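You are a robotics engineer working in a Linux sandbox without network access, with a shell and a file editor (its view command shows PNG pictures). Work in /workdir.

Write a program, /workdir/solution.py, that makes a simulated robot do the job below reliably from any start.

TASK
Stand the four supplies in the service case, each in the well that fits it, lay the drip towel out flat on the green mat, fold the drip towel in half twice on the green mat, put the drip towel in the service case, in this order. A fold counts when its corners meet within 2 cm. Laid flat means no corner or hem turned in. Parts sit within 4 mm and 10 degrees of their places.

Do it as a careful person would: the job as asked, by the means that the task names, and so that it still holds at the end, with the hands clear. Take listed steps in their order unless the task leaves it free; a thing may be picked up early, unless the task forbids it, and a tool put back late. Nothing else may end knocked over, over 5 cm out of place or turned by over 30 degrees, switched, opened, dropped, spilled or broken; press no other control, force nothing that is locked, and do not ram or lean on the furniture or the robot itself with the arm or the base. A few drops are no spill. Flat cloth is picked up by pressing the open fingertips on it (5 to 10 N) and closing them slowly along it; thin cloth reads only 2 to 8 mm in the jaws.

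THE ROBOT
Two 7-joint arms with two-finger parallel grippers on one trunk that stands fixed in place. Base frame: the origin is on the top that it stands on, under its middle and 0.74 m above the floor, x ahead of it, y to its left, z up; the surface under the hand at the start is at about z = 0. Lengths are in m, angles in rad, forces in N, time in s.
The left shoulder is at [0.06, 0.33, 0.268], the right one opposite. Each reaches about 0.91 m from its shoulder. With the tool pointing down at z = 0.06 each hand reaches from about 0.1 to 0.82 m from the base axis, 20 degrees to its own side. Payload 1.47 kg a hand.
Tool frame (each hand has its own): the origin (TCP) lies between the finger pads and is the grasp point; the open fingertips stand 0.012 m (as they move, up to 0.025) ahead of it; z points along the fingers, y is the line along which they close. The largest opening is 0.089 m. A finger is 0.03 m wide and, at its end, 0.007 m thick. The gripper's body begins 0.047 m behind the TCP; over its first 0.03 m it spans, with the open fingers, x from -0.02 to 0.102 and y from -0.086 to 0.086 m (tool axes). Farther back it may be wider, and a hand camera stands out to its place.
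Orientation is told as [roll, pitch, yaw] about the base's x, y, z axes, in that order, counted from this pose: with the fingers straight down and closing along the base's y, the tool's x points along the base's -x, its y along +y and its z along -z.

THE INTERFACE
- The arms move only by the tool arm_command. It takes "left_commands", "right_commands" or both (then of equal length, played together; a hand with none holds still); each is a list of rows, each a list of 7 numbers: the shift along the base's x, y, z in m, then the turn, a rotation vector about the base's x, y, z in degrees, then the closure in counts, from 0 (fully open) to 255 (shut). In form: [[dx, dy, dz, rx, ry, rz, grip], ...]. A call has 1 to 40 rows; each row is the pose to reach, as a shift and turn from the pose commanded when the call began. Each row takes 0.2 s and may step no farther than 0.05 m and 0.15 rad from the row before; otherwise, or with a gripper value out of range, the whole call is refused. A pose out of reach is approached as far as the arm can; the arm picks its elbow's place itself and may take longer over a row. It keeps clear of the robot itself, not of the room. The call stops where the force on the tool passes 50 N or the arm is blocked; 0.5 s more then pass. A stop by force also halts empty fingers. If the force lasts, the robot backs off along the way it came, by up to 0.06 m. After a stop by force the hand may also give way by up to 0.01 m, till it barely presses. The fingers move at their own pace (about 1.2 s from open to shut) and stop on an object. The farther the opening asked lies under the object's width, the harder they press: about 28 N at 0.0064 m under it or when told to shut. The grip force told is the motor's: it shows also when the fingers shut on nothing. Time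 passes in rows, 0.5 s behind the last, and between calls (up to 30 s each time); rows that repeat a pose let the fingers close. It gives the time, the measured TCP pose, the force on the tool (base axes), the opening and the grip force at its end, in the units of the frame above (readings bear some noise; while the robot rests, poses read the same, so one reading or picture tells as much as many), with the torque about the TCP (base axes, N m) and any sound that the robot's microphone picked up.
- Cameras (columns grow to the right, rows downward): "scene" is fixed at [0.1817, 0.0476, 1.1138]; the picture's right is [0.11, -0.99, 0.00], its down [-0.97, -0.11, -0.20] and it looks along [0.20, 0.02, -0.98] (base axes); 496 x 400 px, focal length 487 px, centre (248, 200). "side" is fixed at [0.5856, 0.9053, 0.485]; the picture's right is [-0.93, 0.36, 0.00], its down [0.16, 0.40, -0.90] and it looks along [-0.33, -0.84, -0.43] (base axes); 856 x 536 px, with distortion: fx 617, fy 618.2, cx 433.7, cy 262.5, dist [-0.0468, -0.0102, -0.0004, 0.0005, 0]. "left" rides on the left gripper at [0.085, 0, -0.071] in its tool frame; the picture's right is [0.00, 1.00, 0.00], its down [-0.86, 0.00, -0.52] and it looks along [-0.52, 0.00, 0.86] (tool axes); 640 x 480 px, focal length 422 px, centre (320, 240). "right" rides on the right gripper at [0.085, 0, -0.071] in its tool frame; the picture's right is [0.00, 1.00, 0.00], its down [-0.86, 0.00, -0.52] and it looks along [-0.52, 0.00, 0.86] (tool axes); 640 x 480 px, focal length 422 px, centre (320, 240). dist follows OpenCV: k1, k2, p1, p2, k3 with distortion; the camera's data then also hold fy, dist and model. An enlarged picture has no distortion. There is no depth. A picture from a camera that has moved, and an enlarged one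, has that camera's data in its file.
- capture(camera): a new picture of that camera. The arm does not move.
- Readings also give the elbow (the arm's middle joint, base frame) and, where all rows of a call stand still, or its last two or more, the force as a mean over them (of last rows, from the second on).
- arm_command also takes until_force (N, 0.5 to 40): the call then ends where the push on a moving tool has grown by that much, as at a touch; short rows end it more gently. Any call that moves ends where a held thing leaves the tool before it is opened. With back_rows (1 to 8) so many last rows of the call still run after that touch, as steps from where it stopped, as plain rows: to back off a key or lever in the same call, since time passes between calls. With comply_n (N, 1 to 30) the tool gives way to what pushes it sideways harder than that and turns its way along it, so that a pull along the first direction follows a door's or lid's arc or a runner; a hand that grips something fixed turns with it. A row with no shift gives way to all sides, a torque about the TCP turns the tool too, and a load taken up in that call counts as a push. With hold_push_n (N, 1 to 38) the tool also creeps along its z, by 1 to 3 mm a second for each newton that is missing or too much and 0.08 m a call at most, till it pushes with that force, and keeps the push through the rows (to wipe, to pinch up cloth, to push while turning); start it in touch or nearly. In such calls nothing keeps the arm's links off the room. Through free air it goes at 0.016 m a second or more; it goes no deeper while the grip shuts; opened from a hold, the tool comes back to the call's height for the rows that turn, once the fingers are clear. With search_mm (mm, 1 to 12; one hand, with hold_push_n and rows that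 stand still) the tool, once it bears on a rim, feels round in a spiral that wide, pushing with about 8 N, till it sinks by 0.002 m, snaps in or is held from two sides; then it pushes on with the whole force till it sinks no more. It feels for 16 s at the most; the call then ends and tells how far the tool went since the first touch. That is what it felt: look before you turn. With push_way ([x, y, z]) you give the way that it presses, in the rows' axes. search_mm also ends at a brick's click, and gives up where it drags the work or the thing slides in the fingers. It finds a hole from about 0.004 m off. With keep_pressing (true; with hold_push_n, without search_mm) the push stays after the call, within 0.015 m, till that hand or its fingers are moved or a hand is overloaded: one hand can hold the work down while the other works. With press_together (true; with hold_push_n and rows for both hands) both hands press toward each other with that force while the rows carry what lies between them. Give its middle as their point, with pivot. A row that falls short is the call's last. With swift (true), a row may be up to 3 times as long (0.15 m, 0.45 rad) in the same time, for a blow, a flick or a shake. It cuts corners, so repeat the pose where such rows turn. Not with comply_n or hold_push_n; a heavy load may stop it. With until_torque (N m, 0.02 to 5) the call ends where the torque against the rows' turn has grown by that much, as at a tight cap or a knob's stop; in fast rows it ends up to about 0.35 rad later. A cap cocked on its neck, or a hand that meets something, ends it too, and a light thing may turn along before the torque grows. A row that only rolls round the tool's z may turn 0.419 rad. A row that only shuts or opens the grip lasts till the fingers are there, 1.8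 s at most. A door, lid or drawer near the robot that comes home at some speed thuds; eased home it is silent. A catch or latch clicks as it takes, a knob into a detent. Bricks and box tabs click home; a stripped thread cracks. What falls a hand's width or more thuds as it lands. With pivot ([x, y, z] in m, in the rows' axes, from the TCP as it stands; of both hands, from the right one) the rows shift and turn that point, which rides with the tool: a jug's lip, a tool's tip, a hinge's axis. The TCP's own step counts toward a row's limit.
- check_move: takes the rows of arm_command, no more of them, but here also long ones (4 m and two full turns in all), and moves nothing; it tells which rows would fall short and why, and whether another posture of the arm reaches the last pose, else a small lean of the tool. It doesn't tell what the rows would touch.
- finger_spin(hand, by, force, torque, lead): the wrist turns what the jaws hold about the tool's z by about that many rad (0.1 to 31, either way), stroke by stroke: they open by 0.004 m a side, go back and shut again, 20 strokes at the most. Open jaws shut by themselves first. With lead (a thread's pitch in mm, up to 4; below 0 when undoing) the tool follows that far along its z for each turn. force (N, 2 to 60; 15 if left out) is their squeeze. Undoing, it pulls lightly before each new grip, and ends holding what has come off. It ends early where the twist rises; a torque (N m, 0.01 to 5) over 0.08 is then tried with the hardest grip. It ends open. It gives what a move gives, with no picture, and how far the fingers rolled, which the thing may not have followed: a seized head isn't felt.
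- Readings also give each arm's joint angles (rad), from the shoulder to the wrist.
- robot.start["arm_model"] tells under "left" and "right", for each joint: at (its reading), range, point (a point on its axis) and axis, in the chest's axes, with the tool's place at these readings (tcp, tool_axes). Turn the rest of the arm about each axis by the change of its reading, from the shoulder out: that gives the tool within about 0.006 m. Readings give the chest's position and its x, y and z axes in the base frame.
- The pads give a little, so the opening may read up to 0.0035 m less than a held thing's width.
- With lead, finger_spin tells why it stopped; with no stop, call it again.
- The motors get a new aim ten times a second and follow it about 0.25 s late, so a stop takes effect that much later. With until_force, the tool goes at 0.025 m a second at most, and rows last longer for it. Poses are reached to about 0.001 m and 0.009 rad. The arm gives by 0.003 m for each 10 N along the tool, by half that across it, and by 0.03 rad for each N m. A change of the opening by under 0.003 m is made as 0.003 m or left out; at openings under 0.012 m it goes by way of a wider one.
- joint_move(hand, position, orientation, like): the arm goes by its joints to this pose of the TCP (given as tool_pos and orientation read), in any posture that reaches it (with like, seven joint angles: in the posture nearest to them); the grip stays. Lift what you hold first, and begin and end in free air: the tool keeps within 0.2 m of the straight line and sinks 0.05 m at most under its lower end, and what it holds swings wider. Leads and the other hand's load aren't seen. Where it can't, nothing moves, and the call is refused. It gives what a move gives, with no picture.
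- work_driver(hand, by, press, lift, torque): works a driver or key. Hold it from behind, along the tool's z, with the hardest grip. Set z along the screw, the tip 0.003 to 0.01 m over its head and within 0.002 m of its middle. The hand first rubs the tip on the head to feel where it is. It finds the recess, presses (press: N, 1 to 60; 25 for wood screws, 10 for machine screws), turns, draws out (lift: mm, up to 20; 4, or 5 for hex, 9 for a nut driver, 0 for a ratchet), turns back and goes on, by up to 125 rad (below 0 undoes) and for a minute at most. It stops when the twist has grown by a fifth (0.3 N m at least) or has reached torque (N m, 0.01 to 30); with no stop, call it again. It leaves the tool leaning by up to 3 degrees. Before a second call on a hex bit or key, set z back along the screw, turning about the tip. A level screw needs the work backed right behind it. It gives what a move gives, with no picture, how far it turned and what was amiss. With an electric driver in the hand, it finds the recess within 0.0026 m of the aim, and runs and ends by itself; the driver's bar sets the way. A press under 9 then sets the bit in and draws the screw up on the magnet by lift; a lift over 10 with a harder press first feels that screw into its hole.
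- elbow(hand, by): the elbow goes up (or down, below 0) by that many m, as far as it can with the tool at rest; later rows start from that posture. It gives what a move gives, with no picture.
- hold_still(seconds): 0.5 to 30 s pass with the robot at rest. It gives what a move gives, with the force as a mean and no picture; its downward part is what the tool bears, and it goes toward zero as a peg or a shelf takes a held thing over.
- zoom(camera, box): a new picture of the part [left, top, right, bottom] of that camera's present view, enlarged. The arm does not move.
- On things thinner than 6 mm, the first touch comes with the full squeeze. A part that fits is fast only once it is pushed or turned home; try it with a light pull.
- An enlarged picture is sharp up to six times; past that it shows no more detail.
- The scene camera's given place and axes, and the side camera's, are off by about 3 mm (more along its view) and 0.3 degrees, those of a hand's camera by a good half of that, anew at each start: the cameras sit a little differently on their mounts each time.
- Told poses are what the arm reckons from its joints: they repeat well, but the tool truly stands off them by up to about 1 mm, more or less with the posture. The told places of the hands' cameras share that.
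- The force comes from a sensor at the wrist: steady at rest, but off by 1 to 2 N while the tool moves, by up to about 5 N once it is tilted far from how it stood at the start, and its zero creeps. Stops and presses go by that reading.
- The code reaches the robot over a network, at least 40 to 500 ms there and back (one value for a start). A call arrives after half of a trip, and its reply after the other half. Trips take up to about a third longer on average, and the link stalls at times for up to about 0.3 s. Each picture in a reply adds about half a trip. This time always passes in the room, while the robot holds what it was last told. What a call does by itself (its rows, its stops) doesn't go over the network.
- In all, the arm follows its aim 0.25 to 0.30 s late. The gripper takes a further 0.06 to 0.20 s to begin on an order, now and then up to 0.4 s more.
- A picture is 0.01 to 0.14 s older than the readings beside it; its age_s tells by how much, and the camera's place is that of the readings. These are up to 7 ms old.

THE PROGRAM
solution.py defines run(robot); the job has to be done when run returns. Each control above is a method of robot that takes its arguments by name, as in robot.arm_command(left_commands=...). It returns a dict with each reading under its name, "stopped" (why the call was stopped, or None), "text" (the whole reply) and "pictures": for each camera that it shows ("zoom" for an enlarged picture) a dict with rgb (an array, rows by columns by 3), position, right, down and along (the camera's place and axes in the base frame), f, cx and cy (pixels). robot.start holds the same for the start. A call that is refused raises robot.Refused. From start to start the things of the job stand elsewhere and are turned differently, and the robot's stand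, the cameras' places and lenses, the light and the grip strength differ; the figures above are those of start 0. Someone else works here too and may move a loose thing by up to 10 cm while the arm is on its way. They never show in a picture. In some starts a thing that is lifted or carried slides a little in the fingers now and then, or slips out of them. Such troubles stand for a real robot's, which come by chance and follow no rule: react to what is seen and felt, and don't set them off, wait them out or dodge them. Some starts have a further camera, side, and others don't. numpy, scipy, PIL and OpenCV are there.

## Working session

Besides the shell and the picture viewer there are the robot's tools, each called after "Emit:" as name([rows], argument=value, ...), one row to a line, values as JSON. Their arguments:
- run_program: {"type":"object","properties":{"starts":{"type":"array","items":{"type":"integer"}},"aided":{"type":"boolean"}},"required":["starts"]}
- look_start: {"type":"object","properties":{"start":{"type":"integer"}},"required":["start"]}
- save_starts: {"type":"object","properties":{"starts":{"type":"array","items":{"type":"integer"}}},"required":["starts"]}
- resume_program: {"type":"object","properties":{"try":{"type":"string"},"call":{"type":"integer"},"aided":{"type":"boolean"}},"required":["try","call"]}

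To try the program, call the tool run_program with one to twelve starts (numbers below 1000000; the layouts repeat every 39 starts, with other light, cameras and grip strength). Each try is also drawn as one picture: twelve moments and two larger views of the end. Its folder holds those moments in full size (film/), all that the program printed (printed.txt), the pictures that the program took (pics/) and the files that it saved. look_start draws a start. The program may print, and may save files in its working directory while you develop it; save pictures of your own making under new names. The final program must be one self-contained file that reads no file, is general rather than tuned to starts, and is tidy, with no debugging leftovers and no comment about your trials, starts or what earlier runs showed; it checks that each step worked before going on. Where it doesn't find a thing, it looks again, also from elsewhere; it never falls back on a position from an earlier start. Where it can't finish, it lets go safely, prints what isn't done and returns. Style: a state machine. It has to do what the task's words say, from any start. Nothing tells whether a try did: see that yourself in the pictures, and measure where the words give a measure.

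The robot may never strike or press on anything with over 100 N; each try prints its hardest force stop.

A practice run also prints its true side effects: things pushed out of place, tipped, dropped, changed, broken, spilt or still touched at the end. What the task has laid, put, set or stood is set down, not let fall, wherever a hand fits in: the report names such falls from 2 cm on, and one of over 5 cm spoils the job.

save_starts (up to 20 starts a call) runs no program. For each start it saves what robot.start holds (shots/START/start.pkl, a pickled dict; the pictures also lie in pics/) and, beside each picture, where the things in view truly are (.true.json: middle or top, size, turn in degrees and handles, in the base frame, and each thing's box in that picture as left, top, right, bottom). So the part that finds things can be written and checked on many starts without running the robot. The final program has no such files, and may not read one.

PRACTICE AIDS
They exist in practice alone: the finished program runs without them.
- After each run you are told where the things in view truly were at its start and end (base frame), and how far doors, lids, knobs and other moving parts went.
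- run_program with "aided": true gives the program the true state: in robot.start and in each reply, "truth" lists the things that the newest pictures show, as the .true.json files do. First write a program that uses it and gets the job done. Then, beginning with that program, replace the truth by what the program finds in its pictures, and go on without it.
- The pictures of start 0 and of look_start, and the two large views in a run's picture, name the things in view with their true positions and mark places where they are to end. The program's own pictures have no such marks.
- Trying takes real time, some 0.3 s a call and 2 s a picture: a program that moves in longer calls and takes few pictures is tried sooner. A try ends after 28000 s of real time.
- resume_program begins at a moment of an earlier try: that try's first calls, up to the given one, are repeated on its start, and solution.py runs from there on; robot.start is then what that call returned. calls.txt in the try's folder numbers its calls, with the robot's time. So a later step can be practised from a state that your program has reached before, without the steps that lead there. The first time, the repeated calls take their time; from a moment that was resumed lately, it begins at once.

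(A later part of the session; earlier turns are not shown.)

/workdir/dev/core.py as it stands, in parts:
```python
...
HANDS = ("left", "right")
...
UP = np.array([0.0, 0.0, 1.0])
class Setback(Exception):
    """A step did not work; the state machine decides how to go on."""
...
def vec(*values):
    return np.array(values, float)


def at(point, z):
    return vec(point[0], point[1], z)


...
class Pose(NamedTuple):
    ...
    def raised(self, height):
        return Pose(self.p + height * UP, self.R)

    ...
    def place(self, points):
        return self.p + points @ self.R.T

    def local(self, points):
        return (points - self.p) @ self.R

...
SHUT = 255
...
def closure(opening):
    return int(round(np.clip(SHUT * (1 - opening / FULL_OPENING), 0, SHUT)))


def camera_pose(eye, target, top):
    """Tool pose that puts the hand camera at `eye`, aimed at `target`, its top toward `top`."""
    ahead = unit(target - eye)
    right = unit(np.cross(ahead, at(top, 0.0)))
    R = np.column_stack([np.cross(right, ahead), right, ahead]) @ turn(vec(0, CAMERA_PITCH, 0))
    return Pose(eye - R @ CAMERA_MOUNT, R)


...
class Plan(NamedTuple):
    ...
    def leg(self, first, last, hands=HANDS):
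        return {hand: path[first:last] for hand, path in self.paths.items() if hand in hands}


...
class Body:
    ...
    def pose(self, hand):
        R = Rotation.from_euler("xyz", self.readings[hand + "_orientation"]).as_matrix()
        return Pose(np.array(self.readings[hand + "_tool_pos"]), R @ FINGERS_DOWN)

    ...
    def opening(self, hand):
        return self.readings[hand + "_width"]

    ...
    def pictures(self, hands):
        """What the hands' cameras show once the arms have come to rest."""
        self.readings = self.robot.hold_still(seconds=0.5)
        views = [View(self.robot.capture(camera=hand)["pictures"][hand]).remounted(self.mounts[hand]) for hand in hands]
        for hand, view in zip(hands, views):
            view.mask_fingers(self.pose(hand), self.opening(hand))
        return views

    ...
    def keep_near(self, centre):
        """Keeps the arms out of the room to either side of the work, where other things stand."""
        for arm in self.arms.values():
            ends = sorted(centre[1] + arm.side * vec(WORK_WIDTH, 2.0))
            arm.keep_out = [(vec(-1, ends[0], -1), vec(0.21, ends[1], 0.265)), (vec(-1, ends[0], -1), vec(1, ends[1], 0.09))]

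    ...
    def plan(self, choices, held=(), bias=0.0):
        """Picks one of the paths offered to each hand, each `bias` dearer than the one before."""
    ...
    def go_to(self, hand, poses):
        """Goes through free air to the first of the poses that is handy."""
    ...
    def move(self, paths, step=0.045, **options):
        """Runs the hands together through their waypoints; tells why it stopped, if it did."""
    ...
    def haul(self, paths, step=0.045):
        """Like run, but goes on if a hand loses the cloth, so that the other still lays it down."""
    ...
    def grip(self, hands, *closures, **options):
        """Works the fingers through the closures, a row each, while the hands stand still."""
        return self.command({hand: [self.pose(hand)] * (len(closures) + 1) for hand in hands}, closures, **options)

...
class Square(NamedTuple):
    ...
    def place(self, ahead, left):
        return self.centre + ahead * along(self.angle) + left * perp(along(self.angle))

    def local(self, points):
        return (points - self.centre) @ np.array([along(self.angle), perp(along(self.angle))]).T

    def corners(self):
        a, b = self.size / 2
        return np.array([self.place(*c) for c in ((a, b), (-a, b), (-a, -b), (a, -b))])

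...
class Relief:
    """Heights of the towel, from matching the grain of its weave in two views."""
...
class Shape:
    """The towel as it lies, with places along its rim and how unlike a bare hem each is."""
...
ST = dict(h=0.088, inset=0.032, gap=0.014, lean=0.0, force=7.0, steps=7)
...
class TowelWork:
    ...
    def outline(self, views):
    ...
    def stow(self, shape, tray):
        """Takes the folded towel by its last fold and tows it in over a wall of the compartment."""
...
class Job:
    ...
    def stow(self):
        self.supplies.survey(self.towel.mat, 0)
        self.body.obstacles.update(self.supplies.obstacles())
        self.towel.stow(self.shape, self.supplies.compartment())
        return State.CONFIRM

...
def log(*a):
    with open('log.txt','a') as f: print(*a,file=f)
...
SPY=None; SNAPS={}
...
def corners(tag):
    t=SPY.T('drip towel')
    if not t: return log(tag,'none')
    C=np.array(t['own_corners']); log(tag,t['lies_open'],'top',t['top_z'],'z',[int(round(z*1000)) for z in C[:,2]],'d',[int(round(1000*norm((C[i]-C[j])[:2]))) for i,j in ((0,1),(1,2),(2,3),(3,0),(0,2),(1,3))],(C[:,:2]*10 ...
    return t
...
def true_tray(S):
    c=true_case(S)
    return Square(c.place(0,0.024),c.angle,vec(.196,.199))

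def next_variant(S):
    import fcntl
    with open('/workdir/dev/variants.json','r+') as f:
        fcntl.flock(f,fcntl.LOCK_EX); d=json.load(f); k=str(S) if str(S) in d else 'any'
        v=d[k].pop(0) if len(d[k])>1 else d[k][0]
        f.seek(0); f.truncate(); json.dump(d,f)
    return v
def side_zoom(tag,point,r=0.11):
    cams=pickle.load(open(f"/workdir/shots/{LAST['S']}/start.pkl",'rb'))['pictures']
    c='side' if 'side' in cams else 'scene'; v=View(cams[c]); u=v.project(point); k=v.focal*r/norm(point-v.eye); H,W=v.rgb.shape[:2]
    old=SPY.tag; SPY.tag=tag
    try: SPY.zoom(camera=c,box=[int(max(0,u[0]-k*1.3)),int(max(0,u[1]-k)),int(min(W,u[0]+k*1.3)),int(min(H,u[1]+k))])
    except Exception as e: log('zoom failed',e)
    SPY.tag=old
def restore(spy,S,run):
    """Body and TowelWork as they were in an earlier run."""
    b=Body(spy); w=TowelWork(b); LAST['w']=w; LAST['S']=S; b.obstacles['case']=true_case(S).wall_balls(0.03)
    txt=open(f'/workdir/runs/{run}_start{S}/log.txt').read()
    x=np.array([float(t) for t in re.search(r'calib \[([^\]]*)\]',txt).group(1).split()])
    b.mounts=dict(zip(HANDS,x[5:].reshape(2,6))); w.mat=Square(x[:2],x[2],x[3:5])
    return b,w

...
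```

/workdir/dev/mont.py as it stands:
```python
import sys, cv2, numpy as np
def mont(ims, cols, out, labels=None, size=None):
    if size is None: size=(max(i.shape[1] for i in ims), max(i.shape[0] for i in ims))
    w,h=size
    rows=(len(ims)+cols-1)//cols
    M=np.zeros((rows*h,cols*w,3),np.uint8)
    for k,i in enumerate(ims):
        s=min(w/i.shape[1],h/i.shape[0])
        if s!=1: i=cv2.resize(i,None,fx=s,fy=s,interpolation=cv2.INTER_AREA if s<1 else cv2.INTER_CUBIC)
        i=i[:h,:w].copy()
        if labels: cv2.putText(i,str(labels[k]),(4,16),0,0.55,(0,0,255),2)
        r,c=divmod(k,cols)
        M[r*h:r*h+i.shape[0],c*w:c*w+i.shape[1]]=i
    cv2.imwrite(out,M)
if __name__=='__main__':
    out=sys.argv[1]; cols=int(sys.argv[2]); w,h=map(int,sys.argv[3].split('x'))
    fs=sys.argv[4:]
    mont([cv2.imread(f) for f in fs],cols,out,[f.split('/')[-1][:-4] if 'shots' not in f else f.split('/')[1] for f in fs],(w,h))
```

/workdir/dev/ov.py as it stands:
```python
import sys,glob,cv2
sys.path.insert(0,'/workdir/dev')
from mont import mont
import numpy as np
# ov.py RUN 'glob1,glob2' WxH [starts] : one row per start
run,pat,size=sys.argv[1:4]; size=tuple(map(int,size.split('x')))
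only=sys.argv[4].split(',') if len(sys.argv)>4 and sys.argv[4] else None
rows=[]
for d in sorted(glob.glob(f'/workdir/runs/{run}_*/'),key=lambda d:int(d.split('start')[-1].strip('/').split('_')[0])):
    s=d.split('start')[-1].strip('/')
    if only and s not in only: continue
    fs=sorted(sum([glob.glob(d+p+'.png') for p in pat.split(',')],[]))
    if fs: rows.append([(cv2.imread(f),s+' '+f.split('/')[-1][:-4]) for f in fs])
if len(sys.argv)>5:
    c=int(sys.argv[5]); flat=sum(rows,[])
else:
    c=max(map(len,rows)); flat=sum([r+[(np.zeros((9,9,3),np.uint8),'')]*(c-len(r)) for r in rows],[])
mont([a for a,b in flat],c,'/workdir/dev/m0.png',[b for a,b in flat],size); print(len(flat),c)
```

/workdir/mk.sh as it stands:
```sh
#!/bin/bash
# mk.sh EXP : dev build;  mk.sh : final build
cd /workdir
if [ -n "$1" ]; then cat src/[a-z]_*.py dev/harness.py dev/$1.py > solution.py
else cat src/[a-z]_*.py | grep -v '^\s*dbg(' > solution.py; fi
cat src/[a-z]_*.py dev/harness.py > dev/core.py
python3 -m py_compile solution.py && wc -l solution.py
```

View /workdir/dev/m0.png

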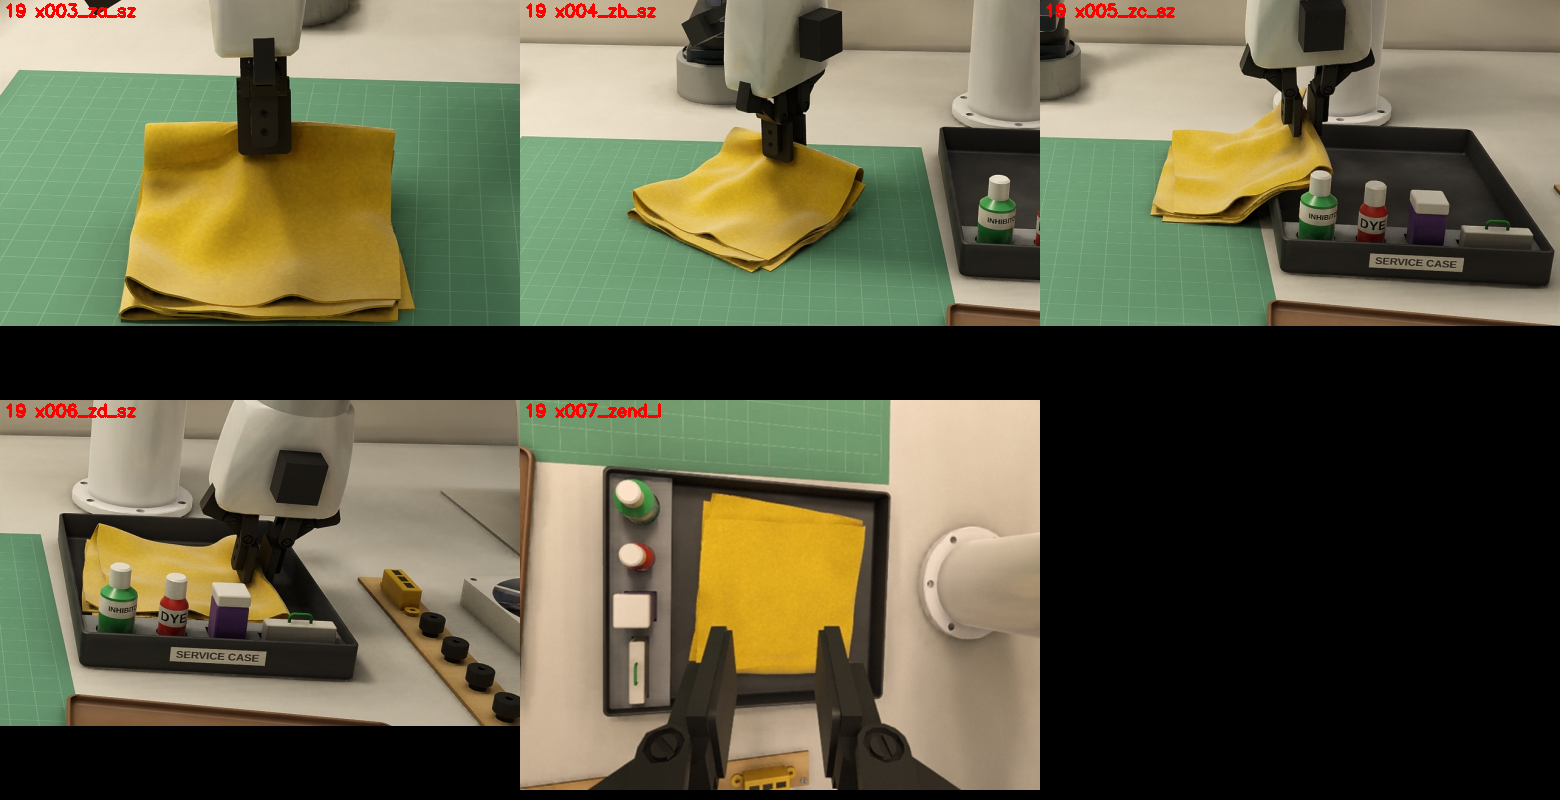

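```bash
cd /workdir; cat > dev/exp21.py <<'EOF'

def experiment(spy,S):
    V=next_variant(S); log('variant',V); ST.update(V.get('ST',{}))
    b,w=restore(spy,S,'029'); b.keep_near(w.mat.centre); SPY.tag='fold'
    views=b.pictures(HANDS); outline,_=w.outline(views); shape=Shape(outline,Relief(views,w.mat,outline.points)); corners('before')
    SPY.tag='stow'
    mid=lambda:b.pose('left').p
    box=outline.box; edge=at(box.place(-0.06,0),0.015)
    def aside(hand):
        b.go_to('right',[camera_pose(edge+vec(0,-0.27,z),edge+vec(0,0,0.04),vec(0,1)) for z in (0.17,0.22,0.3)]+[camera_pose(edge+vec(0,-0.27,z),edge,vec(x,0)) for z in (0.15,0.22) for x in (1,-1)])
    def look(tag):
        side_zoom(tag,edge,0.055)
    old=w.scoop
    def scoop(p):
        look('z0'); old(p); look('z1')
    w.scoop=scoop
    def bring(plan):
        side_zoom('za',mid()-0.03*UP,0.06); corners('  st a')
        if b.opening('left')>V.get('wmax',0.008): raise Setback('thick')
        n=len(plan.paths['left'])
        for k,(i,j) in enumerate(((2,8),(8,n-5),(n-5,n-2))):
            b.haul(plan.leg(i,j),V.get('step',0.03)); side_zoom('z'+'bcd'[k],at(mid(),0.03),0.15); corners('  st '+'bcd'[k])
    w.bring=bring
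    tray=true_tray(S)
    try: w.stow(shape,tray)
    except Setback as e: return log('SETBACK',e)
    side_zoom('zend',at(tray.centre,0.02),0.13); t=corners('end')
    log('in tray',(tray.local(np.array(t['own_corners'])[:,:2])*1000).round().astype(int).tolist(),(tray.local(np.array(t['corners'])[:,:2])*1000).round().astype(int).tolist())
EOF
echo '{"any":[{"ST":{"lean":0.15}},{"ST":{"lean":0.35}},{"ST":{"lean":0.12,"inset":0.045}},{"ST":{"lean":0.12,"inset":0.022}}]}' > dev/variants.json; ./mk.sh exp21
cat > dev/st.sh <<'EOF'
for r in "$@"; do echo "== $r"; grep -h 'variant\|  st \|^end\|before\|in tray\|SETBACK\|Error\|hold_push\|STOP' /workdir/runs/${r}_*/log.txt | sed 's/ q=\[.*\]//; s/\[\[[0-9]*, .*\]\]$//' | cut -c1-170; done
EOF
```

```text
2106 solution.py
```

Emit:
resume_program(try="029_start19", call=184, aided=true)

```text
start 19: the program ran to its end; ended at 452 s after 11 calls; force stops 0; side effects: drip towel is still touched; picture: runs/031_start19/film.png
truly, at the start (base frame, m): service case middle [0.306, 0.338, 0.015], turned 88.0 degrees; inhibitor bottle middle [0.529, 0.351, 0.04], turned 84.0 degrees; dye dropper middle [0.534, 0.402, 0.036], turned 84.0 degrees; test strip tub middle [0.517, 0.238, 0.032], turned 84.0 degrees; power bridge middle [0.523, 0.295, 0.024], turned 134.0 degrees; drip towel middle [0.461, -0.281, 0.018], its own corners [[0.538, -0.284, 0.001], [0.461, -0.208, 0.001], [0.392, -0.201, 0.001], [0.422, -0.377, 0.002]], 26% lying open; green mat top [0.37, 0.015, 0.0], turned -90.0 degrees; service case top [0.282, 0.339, 0.004], turned 88.0 degrees; brown supply tray middle [0.526, 0.323, 0.005], turned 84.0 degrees; fan nut middle [0.404, 0.52, 0.012], turned -90.0 degrees; fan nut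 middle [0.446, 0.52, 0.012], turned -90.0 degrees; fan nut middle [0.362, 0.52, 0.012], turned -90.0 degrees; fan nut middle [0.488, 0.52, 0.012], turned -90.0 degrees; fan hub middle [0.298, 0.52, 0.014], turned 90.0 degrees
truly, at the end (base frame, m): service case middle [0.306, 0.338, 0.015], turned 88.0 degrees; inhibitor bottle middle [0.405, 0.262, 0.04], turned 112.0 degrees; dye dropper middle [0.406, 0.305, 0.036], turned 82.0 degrees; test strip tub middle [0.408, 0.346, 0.032], turned 88.0 degrees; power bridge middle [0.409, 0.4, 0.024], turned 88.0 degrees; drip towel middle [0.437, 0.03, 0.016], its own corners [[0.504, 0.103, 0.01], [0.492, 0.106, 0.006], [0.493, 0.115, 0.001], [0.505, 0.106, 0.001]], 22% lying open; green mat top [0.37, 0.015, 0.0], turned -90.0 degrees; service case top [0.282, 0.339, 0.004], turned 88.0 degrees; brown supply tray middle [0.526, 0.323, 0.005], turned 84.0 degrees; orange bent tube middle [0.184, -0.724, 0.051], turned 90.0 degrees; pump cover middle [0.205, -0.025, -0.328], turned 90.0 degrees; blanking plug middle [0.31, -0.77, 0.013], turned -90.0 degrees
```

Emit:
resume_program(try="029_start19", call=184, aided=true)

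```text
start 19: the program ran to its end; ended at 458 s after 12 calls; force stops 0; side effects: drip towel is still touched; picture: runs/032_start19/film.png
truly, at the start (base frame, m): service case middle [0.306, 0.338, 0.015], turned 88.0 degrees; inhibitor bottle middle [0.529, 0.351, 0.04], turned 84.0 degrees; dye dropper middle [0.534, 0.402, 0.036], turned 84.0 degrees; test strip tub middle [0.517, 0.238, 0.032], turned 84.0 degrees; power bridge middle [0.523, 0.295, 0.024], turned 134.0 degrees; drip towel middle [0.461, -0.281, 0.018], its own corners [[0.538, -0.284, 0.001], [0.461, -0.208, 0.001], [0.392, -0.201, 0.001], [0.422, -0.377, 0.002]], 26% lying open; green mat top [0.37, 0.015, 0.0], turned -90.0 degrees; service case top [0.282, 0.339, 0.004], turned 88.0 degrees; brown supply tray middle [0.526, 0.323, 0.005], turned 84.0 degrees; fan nut middle [0.404, 0.52, 0.012], turned -90.0 degrees; fan nut middle [0.446, 0.52, 0.012], turned -90.0 degrees; fan nut middle [0.362, 0.52, 0.012], turned -90.0 degrees; fan nut middle [0.488, 0.52, 0.012], turned -90.0 degrees; fan hub middle [0.298, 0.52, 0.014], turned 90.0 degrees
truly, at the end (base frame, m): service case middle [0.306, 0.338, 0.015], turned 88.0 degrees; inhibitor bottle middle [0.405, 0.262, 0.04], turned 112.0 degrees; dye dropper middle [0.406, 0.305, 0.036], turned 82.0 degrees; test strip tub middle [0.408, 0.346, 0.032], turned 88.0 degrees; power bridge middle [0.409, 0.4, 0.024], turned 88.0 degrees; drip towel middle [0.437, 0.03, 0.016], its own corners [[0.504, 0.104, 0.01], [0.487, 0.106, 0.006], [0.492, 0.116, 0.001], [0.504, 0.107, 0.001]], 22% lying open; green mat top [0.37, 0.015, 0.0], turned -90.0 degrees; brown supply tray middle [0.526, 0.323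, 0.005], turned 84.0 degrees; orange bent tube middle [0.184, -0.724, 0.051], turned 90.0 degrees; blanking plug middle [0.31, -0.77, 0.013], turned -90.0 degrees; pump cover middle [0.205, -0.025, -0.328], turned 90.0 degrees
```

Emit:
resume_program(try="029_start19", call=184, aided=true)

```text
start 19: the program ran to its end; ended at 453 s after 11 calls; force stops 0; side effects: drip towel is still touched; picture: runs/033_start19/film.png
truly, at the start (base frame, m): service case middle [0.306, 0.338, 0.015], turned 88.0 degrees; inhibitor bottle middle [0.529, 0.351, 0.04], turned 84.0 degrees; dye dropper middle [0.534, 0.402, 0.036], turned 84.0 degrees; test strip tub middle [0.517, 0.238, 0.032], turned 84.0 degrees; power bridge middle [0.523, 0.295, 0.024], turned 134.0 degrees; drip towel middle [0.461, -0.281, 0.018], its own corners [[0.538, -0.284, 0.001], [0.461, -0.208, 0.001], [0.392, -0.201, 0.001], [0.422, -0.377, 0.002]], 26% lying open; green mat top [0.37, 0.015, 0.0], turned -90.0 degrees; service case top [0.282, 0.339, 0.004], turned 88.0 degrees; brown supply tray middle [0.526, 0.323, 0.005], turned 84.0 degrees; fan nut middle [0.404, 0.52, 0.012], turned -90.0 degrees; fan nut middle [0.446, 0.52, 0.012], turned -90.0 degrees; fan nut middle [0.362, 0.52, 0.012], turned -90.0 degrees; fan nut middle [0.488, 0.52, 0.012], turned -90.0 degrees; fan hub middle [0.298, 0.52, 0.014], turned 90.0 degrees
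truly, at the end (base frame, m): service case middle [0.306, 0.338, 0.015], turned 88.0 degrees; inhibitor bottle middle [0.405, 0.262, 0.04], turned 112.0 degrees; dye dropper middle [0.406, 0.305, 0.036], turned 82.0 degrees; test strip tub middle [0.408, 0.346, 0.032], turned 88.0 degrees; power bridge middle [0.409, 0.4, 0.024], turned 88.0 degrees; drip towel middle [0.448, 0.03, 0.016], its own corners [[0.516, 0.103, 0.01], [0.503, 0.107, 0.006], [0.504, 0.115, 0.001], [0.516, 0.106, 0.001]], 22% lying open; green mat top [0.37, 0.015, 0.0], turned -90.0 degrees; service case top [0.282, 0.339, 0.004], turned 88.0 degrees; brown supply tray middle [0.526, 0.323, 0.005], turned 84.0 degrees; orange bent tube middle [0.184, -0.724, 0.051], turned 90.0 degrees; blanking plug middle [0.31, -0.77, 0.013], turned -90.0 degrees; pump cover middle [0.205, -0.025, -0.328], turned 90.0 degrees
```

Emit:
resume_program(try="029_start19", call=184, aided=true)

```text
start 19: the program ran to its end; ended at 464 s after 20 calls; force stops 0; side effects: none; picture: runs/034_start19/film.png
truly, at the start (base frame, m): service case middle [0.306, 0.338, 0.015], turned 88.0 degrees; inhibitor bottle middle [0.529, 0.351, 0.04], turned 84.0 degrees; dye dropper middle [0.534, 0.402, 0.036], turned 84.0 degrees; test strip tub middle [0.517, 0.238, 0.032], turned 84.0 degrees; power bridge middle [0.523, 0.295, 0.024], turned 134.0 degrees; drip towel middle [0.461, -0.281, 0.018], its own corners [[0.538, -0.284, 0.001], [0.461, -0.208, 0.001], [0.392, -0.201, 0.001], [0.422, -0.377, 0.002]], 26% lying open; green mat top [0.37, 0.015, 0.0], turned -90.0 degrees; service case top [0.282, 0.339, 0.004], turned 88.0 degrees; brown supply tray middle [0.526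, 0.323, 0.005], turned 84.0 degrees; fan nut middle [0.404, 0.52, 0.012], turned -90.0 degrees; fan nut middle [0.446, 0.52, 0.012], turned -90.0 degrees; fan nut middle [0.362, 0.52, 0.012], turned -90.0 degrees; fan nut middle [0.488, 0.52, 0.012], turned -90.0 degrees; fan hub middle [0.298, 0.52, 0.014], turned 90.0 degrees
truly, at the end (base frame, m): service case middle [0.306, 0.338, 0.015], turned 88.0 degrees; inhibitor bottle middle [0.405, 0.262, 0.04], turned 112.0 degrees; dye dropper middle [0.406, 0.305, 0.036], turned 82.0 degrees; test strip tub middle [0.408, 0.346, 0.032], turned 88.0 degrees; power bridge middle [0.409, 0.4, 0.024], turned 88.0 degrees; drip towel middle [0.275, 0.332, 0.008], its own corners [[0.335, 0.249, 0.012], [0.337, 0.251, 0.013], [0.345, 0.256, 0.005], [0.338, 0.248, 0.006]], 26% lying open; green mat top [0.37, 0.015, 0.0], turned -90.0 degrees; service case top [0.282, 0.339, 0.004], turned 88.0 degrees; fan hub middle [0.298, 0.52, 0.014], turned 90.0 degrees; fan nut middle [0.362, 0.52, 0.012], turned -90.0 degrees; fan nut middle [0.404, 0.52, 0.012], turned -90.0 degrees; fan nut middle [0.446, 0.52, 0.012], turned -90.0 degrees; fan nut middle [0.488, 0.52, 0.012], turned -90.0 degrees; radiator fan middle [0.345, 0.635, 0.013], turned 94.0 degrees; brown supply tray middle [0.526, 0.323, 0.005], turned 84.0 degrees; finger guard middle [0.51, 0.645, 0.008], turned 95.0 degrees
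```

```bash
cd /workdir; bash dev/st.sh 031 032 033 034; python3 dev/ov.py '03[1-4]' 'x*_z0*,x*_z1*,x*_za*' 400x310 "" 3
```

```text
== 031
variant {'ST': {'lean': 0.15}}
before 0.26 top 0.024 z [8, 6, 1, 1] d [10, 7, 15, 3, 17, 9] 
  #8 [450.4/42] arm_c14 {'hold_push_n': 7.0} | l [0.387 0.021 0.027] [-0.15  0.    1.72] F=[-1.4 -0.1  5.8] w=0.0115 g=21.4  
  st a 0.22 top 0.064 z [10, 6, 1, 1] d [12, 9, 15, 3, 16, 13] 
SETBACK thick
== 032
variant {'ST': {'lean': 0.35}}
before 0.26 top 0.024 z [8, 6, 1, 1] d [10, 7, 15, 3, 17, 9] 
  #9 [455.9/52] arm_c14 {'hold_push_n': 7.0} | l [0.388 0.022 0.027] [ 0.34  0.   -1.42] F=[ 0.7 -0.5  3.3] w=0.0103 g=23.7  
  st a 0.22 top 0.066 z [10, 6, 1, 1] d [17, 11, 15, 3, 17, 17] 
SETBACK thick
== 033
variant {'ST': {'lean': 0.12, 'inset': 0.045}}
before 0.26 top 0.024 z [8, 6, 1, 1] d [10, 7, 15, 3, 17, 9] 
  #8 [451.9/47] arm_c14 {'hold_push_n': 7.0} | l [0.4   0.024 0.027] [-0.12  0.    1.72] F=[-1.3 -0.2  6.4] w=0.012 g=22.2  
  st a 0.22 top 0.065 z [10, 6, 1, 1] d [14, 8, 15, 3, 17, 13] 
SETBACK thick
== 034
variant {'ST': {'lean': 0.12, 'inset': 0.022}}
before 0.26 top 0.024 z [8, 6, 1, 1] d [10, 7, 15, 3, 17, 9] 
  #8 [451.4/45] arm_c14 {'hold_push_n': 7.0} | l [0.377 0.02  0.029] [-0.12  0.    1.72] F=[-1.  -0.6  7.7] w=0.0039 g=23.3  
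  st a 0.22 top 0.058 z [8, 7, 1, 1] d [10, 8, 16, 3, 18, 9] 
  st b 0.23 top 0.052 z [8, 7, 1, 1] d [9, 9, 16, 3, 17, 8] 
  st c 0.21 top 0.091 z [7, 7, 1, 1] d [8, 10, 15, 3, 17, 6] 
  st d 0.24 top 0.04 z [12, 13, 5, 6] d [2, 9, 11, 4, 12, 3] 
end 0.26 top 0.02 z [12, 13, 5, 6] d [3, 9, 11, 3, 12, 3] 
in tray [[-88, -56], [-86, -58], [-81, -66], [-89, -59]] 
12 3
```

View /workdir/dev/m0.png

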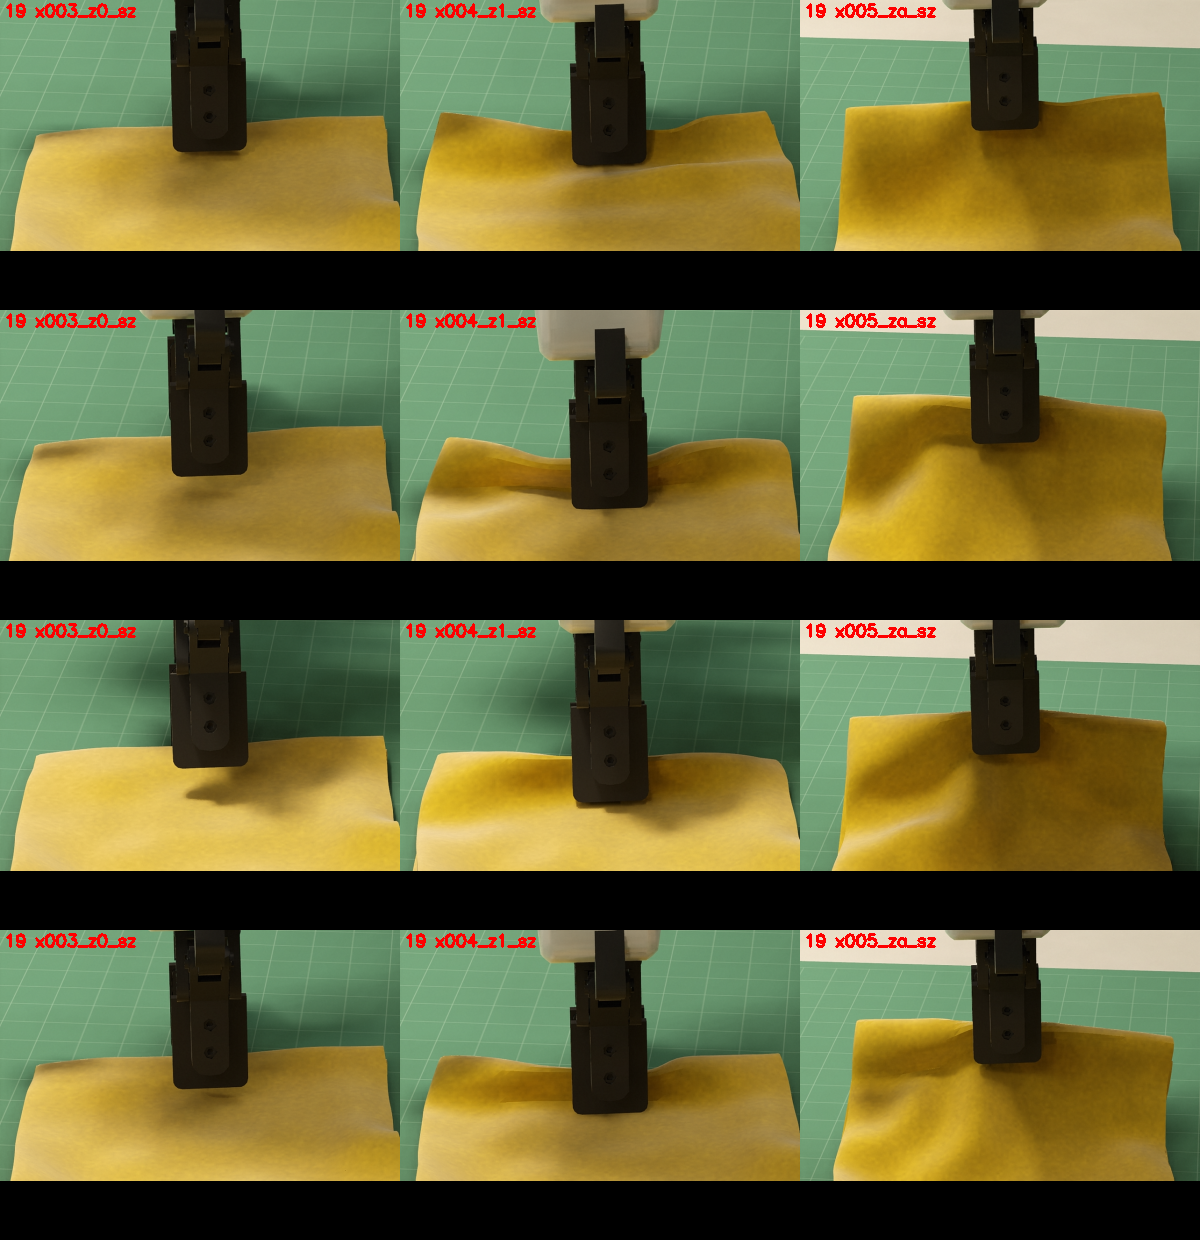

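```bash
cd /workdir; python3 - <<'EOF'
s=open('dev/exp21.py').read()
s=s.replace("look('z0'); old(p); look('z1')","""old(p)
        for k in range(2):
            if b.opening('left')>0.0065:
                pose=b.pose('left'); b.grip(['left'],closure(b.opening('left')+V.get('ro',0.006))); b.move({'left':[pose.raised(V.get('rz',0.005))]}); b.grip(['left'],SHUT); log('  st regrip',b.opening('left'),b.pose('left').p)
        look('z1')""")
open('dev/exp21.py','w').write(s)
EOF
echo '{"any":[{"ST":{"lean":0.12}},{"ST":{"lean":0.12,"inset":0.016}},{"ST":{"lean":0.0,"inset":0.026,"force":4}}]}' > dev/variants.json; ./mk.sh exp21
```

```text
2110 solution.py
```

Emit:
resume_program(try="029_start19", call=184, aided=true)

```text
start 19: the program ran to its end; ended at 460 s after 16 calls; force stops 0; side effects: drip towel is still touched; picture: runs/035_start19/film.png
truly, at the start (base frame, m): service case middle [0.306, 0.338, 0.015], turned 88.0 degrees; inhibitor bottle middle [0.529, 0.351, 0.04], turned 84.0 degrees; dye dropper middle [0.534, 0.402, 0.036], turned 84.0 degrees; test strip tub middle [0.517, 0.238, 0.032], turned 84.0 degrees; power bridge middle [0.523, 0.295, 0.024], turned 134.0 degrees; drip towel middle [0.461, -0.281, 0.018], its own corners [[0.538, -0.284, 0.001], [0.461, -0.208, 0.001], [0.392, -0.201, 0.001], [0.422, -0.377, 0.002]], 26% lying open; green mat top [0.37, 0.015, 0.0], turned -90.0 degrees; service case top [0.282, 0.339, 0.004], turned 88.0 degrees; brown supply tray middle [0.526, 0.323, 0.005], turned 84.0 degrees; fan nut middle [0.404, 0.52, 0.012], turned -90.0 degrees; fan nut middle [0.446, 0.52, 0.012], turned -90.0 degrees; fan nut middle [0.362, 0.52, 0.012], turned -90.0 degrees; fan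 nut middle [0.488, 0.52, 0.012], turned -90.0 degrees; fan hub middle [0.298, 0.52, 0.014], turned 90.0 degrees
truly, at the end (base frame, m): service case middle [0.306, 0.338, 0.015], turned 88.0 degrees; inhibitor bottle middle [0.405, 0.262, 0.04], turned 112.0 degrees; dye dropper middle [0.406, 0.305, 0.036], turned 82.0 degrees; test strip tub middle [0.408, 0.346, 0.032], turned 88.0 degrees; power bridge middle [0.409, 0.4, 0.024], turned 88.0 degrees; drip towel middle [0.436, 0.03, 0.016], its own corners [[0.502, 0.105, 0.01], [0.49, 0.108, 0.006], [0.49, 0.116, 0.001], [0.502, 0.108, 0.001]], 22% lying open; green mat top [0.37, 0.015, 0.0], turned -90.0 degrees; service case top [0.282, 0.339, 0.004], turned 88.0 degrees; brown supply tray middle [0.526, 0.323, 0.005], turned 84.0 degrees; orange bent tube middle [0.184, -0.724, 0.051], turned 90.0 degrees; blanking plug middle [0.31, -0.77, 0.013], turned -90.0 degrees; pump cover middle [0.205, -0.025, -0.328], turned 90.0 degrees
```

Emit:
resume_program(try="029_start19", call=184, aided=true)

```text
start 19: the program ran to its end; ended at 464 s after 19 calls; force stops 0; side effects: none; picture: runs/036_start19/film.png
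truly, at the start (base frame, m): service case middle [0.306, 0.338, 0.015], turned 88.0 degrees; inhibitor bottle middle [0.529, 0.351, 0.04], turned 84.0 degrees; dye dropper middle [0.534, 0.402, 0.036], turned 84.0 degrees; test strip tub middle [0.517, 0.238, 0.032], turned 84.0 degrees; power bridge middle [0.523, 0.295, 0.024], turned 134.0 degrees; drip towel middle [0.461, -0.281, 0.018], its own corners [[0.538, -0.284, 0.001], [0.461, -0.208, 0.001], [0.392, -0.201, 0.001], [0.422, -0.377, 0.002]], 26% lying open; green mat top [0.37, 0.015, 0.0], turned -90.0 degrees; service case top [0.282, 0.339, 0.004], turned 88.0 degrees; brown supply tray middle [0.526, 0.323, 0.005], turned 84.0 degrees; fan nut middle [0.404, 0.52, 0.012], turned -90.0 degrees; fan nut middle [0.446, 0.52, 0.012], turned -90.0 degrees; fan nut middle [0.362, 0.52, 0.012], turned -90.0 degrees; fan nut middle [0.488, 0.52, 0.012], turned -90.0 degrees; fan hub middle [0.298, 0.52, 0.014], turned 90.0 degrees
truly, at the end (base frame, m): service case middle [0.306, 0.338, 0.015], turned 88.0 degrees; inhibitor bottle middle [0.405, 0.262, 0.04], turned 112.0 degrees; dye dropper middle [0.406, 0.305, 0.036], turned 82.0 degrees; test strip tub middle [0.408, 0.346, 0.032], turned 88.0 degrees; power bridge middle [0.409, 0.4, 0.024], turned 88.0 degrees; drip towel middle [0.271, 0.328, 0.008], its own corners [[0.326, 0.242, 0.013], [0.33, 0.247, 0.012], [0.336, 0.247, 0.005], [0.329, 0.24, 0.006]], 26% lying open; green mat top [0.37, 0.015, 0.0], turned -90.0 degrees; service case top [0.282, 0.339, 0.004], turned 88.0 degrees; fan hub middle [0.298, 0.52, 0.014], turned 90.0 degrees; fan nut middle [0.362, 0.52, 0.012], turned -90.0 degrees; fan nut middle [0.404, 0.52, 0.012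], turned -90.0 degrees; fan nut middle [0.446, 0.52, 0.012], turned -90.0 degrees; fan nut middle [0.488, 0.52, 0.012], turned -90.0 degrees; radiator fan middle [0.345, 0.635, 0.013], turned 94.0 degrees; brown supply tray middle [0.526, 0.323, 0.005], turned 84.0 degrees; finger guard middle [0.51, 0.645, 0.008], turned 95.0 degrees
```

Emit:
resume_program(try="029_start19", call=184, aided=true)

```text
start 19: the program ran to its end; ended at 463 s after 19 calls; force stops 0; side effects: none; picture: runs/037_start19/film.png
truly, at the start (base frame, m): service case middle [0.306, 0.338, 0.015], turned 88.0 degrees; inhibitor bottle middle [0.529, 0.351, 0.04], turned 84.0 degrees; dye dropper middle [0.534, 0.402, 0.036], turned 84.0 degrees; test strip tub middle [0.517, 0.238, 0.032], turned 84.0 degrees; power bridge middle [0.523, 0.295, 0.024], turned 134.0 degrees; drip towel middle [0.461, -0.281, 0.018], its own corners [[0.538, -0.284, 0.001], [0.461, -0.208, 0.001], [0.392, -0.201, 0.001], [0.422, -0.377, 0.002]], 26% lying open; green mat top [0.37, 0.015, 0.0], turned -90.0 degrees; service case top [0.282, 0.339, 0.004], turned 88.0 degrees; brown supply tray middle [0.526, 0.323, 0.005], turned 84.0 degrees; fan nut middle [0.404, 0.52, 0.012], turned -90.0 degrees; fan nut middle [0.446, 0.52, 0.012], turned -90.0 degrees; fan nut middle [0.362, 0.52, 0.012], turned -90.0 degrees; fan nut middle [0.488, 0.52, 0.012], turned -90.0 degrees; fan hub middle [0.298, 0.52, 0.014], turned 90.0 degrees
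truly, at the end (base frame, m): service case middle [0.306, 0.338, 0.015], turned 88.0 degrees; inhibitor bottle middle [0.405, 0.262, 0.04], turned 112.0 degrees; dye dropper middle [0.406, 0.305, 0.036], turned 82.0 degrees; test strip tub middle [0.408, 0.346, 0.032], turned 88.0 degrees; power bridge middle [0.409, 0.4, 0.024], turned 88.0 degrees; drip towel middle [0.275, 0.33, 0.008], its own corners [[0.336, 0.248, 0.013], [0.337, 0.251, 0.014], [0.347, 0.254, 0.005], [0.339, 0.246, 0.006]], 26% lying open; green mat top [0.37, 0.015, 0.0], turned -90.0 degrees; service case top [0.282, 0.339, 0.004], turned 88.0 degrees; fan hub middle [0.298, 0.52, 0.014], turned 90.0 degrees; fan nut middle [0.362, 0.52, 0.012], turned -90.0 degrees; fan nut middle [0.404, 0.52, 0.012], turned -90.0 degrees; fan nut middle [0.446, 0.52, 0.012], turned -90.0 degrees; fan nut middle [0.488, 0.52, 0.012], turned -90.0 degrees; radiator fan middle [0.345, 0.635, 0.013], turned 94.0 degrees; brown supply tray middle [0.526, 0.323, 0.005], turned 84.0 degrees; finger guard middle [0.51, 0.645, 0.008], turned 95.0 degrees
```

```bash
cd /workdir; bash dev/st.sh 035 036 037
```

```text
== 035
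variant {'ST': {'lean': 0.12}}
before 0.26 top 0.024 z [8, 6, 1, 1] d [10, 7, 15, 3, 17, 9] 
  #7 [450.6/45] arm_c14 {'hold_push_n': 7.0} | l [0.387 0.022 0.027] [-0.13  0.    1.72] F=[-1.  -0.3  7.1] w=0.012 g=23.2  
  st regrip 0.0115 [0.388 0.022 0.028]
  st regrip 0.0113 [0.387 0.022 0.034]
  st a 0.22 top 0.064 z [10, 6, 1, 1] d [12, 8, 14, 3, 16, 12] 
SETBACK thick
== 036
variant {'ST': {'lean': 0.12, 'inset': 0.016}}
before 0.26 top 0.024 z [8, 6, 1, 1] d [10, 7, 15, 3, 17, 9] 
  #7 [451.2/40] arm_c14 {'hold_push_n': 7.0} | l [0.371 0.02  0.031] [-0.13  0.    1.71] F=[-0.8  0.7  9.6] w=0.0053 g=15.7  
  st a 0.23 top 0.052 z [8, 7, 1, 1] d [10, 8, 15, 3, 17, 9] 
  st b 0.24 top 0.047 z [8, 7, 1, 1] d [10, 8, 15, 2, 17, 9] 
  st c 0.21 top 0.086 z [8, 7, 1, 1] d [9, 7, 15, 2, 16, 9] 
  st d 0.25 top 0.034 z [13, 12, 5, 6] d [8, 6, 9, 3, 11, 8] 
end 0.26 top 0.025 z [13, 12, 5, 6] d [6, 6, 10, 4, 11, 7] 
in tray [[-95, -47], [-90, -51], [-90, -57], [-97, -50]] 
== 037
variant {'ST': {'lean': 0.0, 'inset': 0.026, 'force': 4}}
before 0.26 top 0.024 z [8, 6, 1, 1] d [10, 7, 15, 3, 17, 9] 
  #7 [450.4/45] arm_c14 {'hold_push_n': 4} | l [0.382 0.021 0.033] [-0.    0.    1.72] F=[0.3 1.6 7.1] w=0.0037 g=23.5  
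  st a 0.23 top 0.055 z [8, 7, 1, 1] d [10, 7, 14, 3, 16, 9] 
  st b 0.24 top 0.046 z [8, 7, 1, 1] d [10, 7, 15, 3, 17, 9] 
  st c 0.22 top 0.077 z [8, 7, 1, 1] d [10, 7, 15, 2, 16, 9] 
  st d 0.25 top 0.031 z [13, 14, 5, 6] d [3, 10, 11, 4, 13, 5] 
end 0.26 top 0.019 z [13, 14, 5, 6] d [3, 10, 11, 4, 13, 5] 
in tray [[-89, -57], [-86, -58], [-83, -68], [-91, -60]] 
```

```bash
cd /workdir; python3 dev/ov.py 029 'o*' 260x195 "11,12,17,29" 6; cat dev/sum2.py
```

```text
36 6
import sys,glob,re,json,numpy as np
RUN=sys.argv[1]
def sp(l):
    C=np.array(json.loads(l[l.index('[['):])); d=sorted(np.hypot(*(C[i]-C[j])) for i in range(4) for j in range(i)); lo=float(l.split(' top')[0].split()[-1])
    return lo,d
for d in sorted(glob.glob(f'/workdir/runs/{RUN}_start*/'),key=lambda d:int(d.split('start')[-1].strip('/'))):
    out=[]; st=None; sup=''
    for l in open(d+'log.txt'):
        l=l.rstrip()
        if l.startswith('STATE'): st=l.split()[1]
        if l.startswith('variant'): out.append(l[8:].replace("'",'').replace(' ',''))
        elif l.startswith('SUPPLIES'): sup=l
        elif l.startswith('searched'): out.append('srch')
        elif l.startswith('SETBACK'): out.append('<'+l[8:60]+'>')
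        elif l.startswith('act'): out.append(l.split()[1])
        elif l.startswith('spread plan'): out.append('['+' '.join(l.split()[2:])+']')
        elif l.startswith('pinched') and st in('FOLD_AGAIN','STOW'): out.append('w%.0f'%(1e4*w))
        elif l.startswith(('towel ','stowed ','  st ')) and '[[' in l:
            lo,dd=sp(l); tag=l.split()[1]+':' if l.startswith('  st') else ''
            if l.startswith('  st a'): continue
            out.append(f'{tag}{lo}' if lo>0.6 and not tag else f'{tag}S{dd[1]:.0f}' if lo>0.4 and not tag else f'{tag}Q{dd[-1]:.0f}')
        elif l.startswith(('Traceback','  File')) or 'Error' in l[:30]: out.append('!!'+l[:80])
        elif 'STOP' in l and 'until' not in l: out.append('!'+st+':'+l.split('STOP')[1][:40])
        m=re.search(r' w=([\d.]+)',l)
        if m: w=float(m.group(1))
    t=re.findall(r'\[(\d+)\.\d/(\d+)\]',open(d+'log.txt').read())[-1]
    print('==',d.split('start')[-1].strip('/'),t,' '.join(out))
    if len(sys.argv)>2: print('    ',sup)
```

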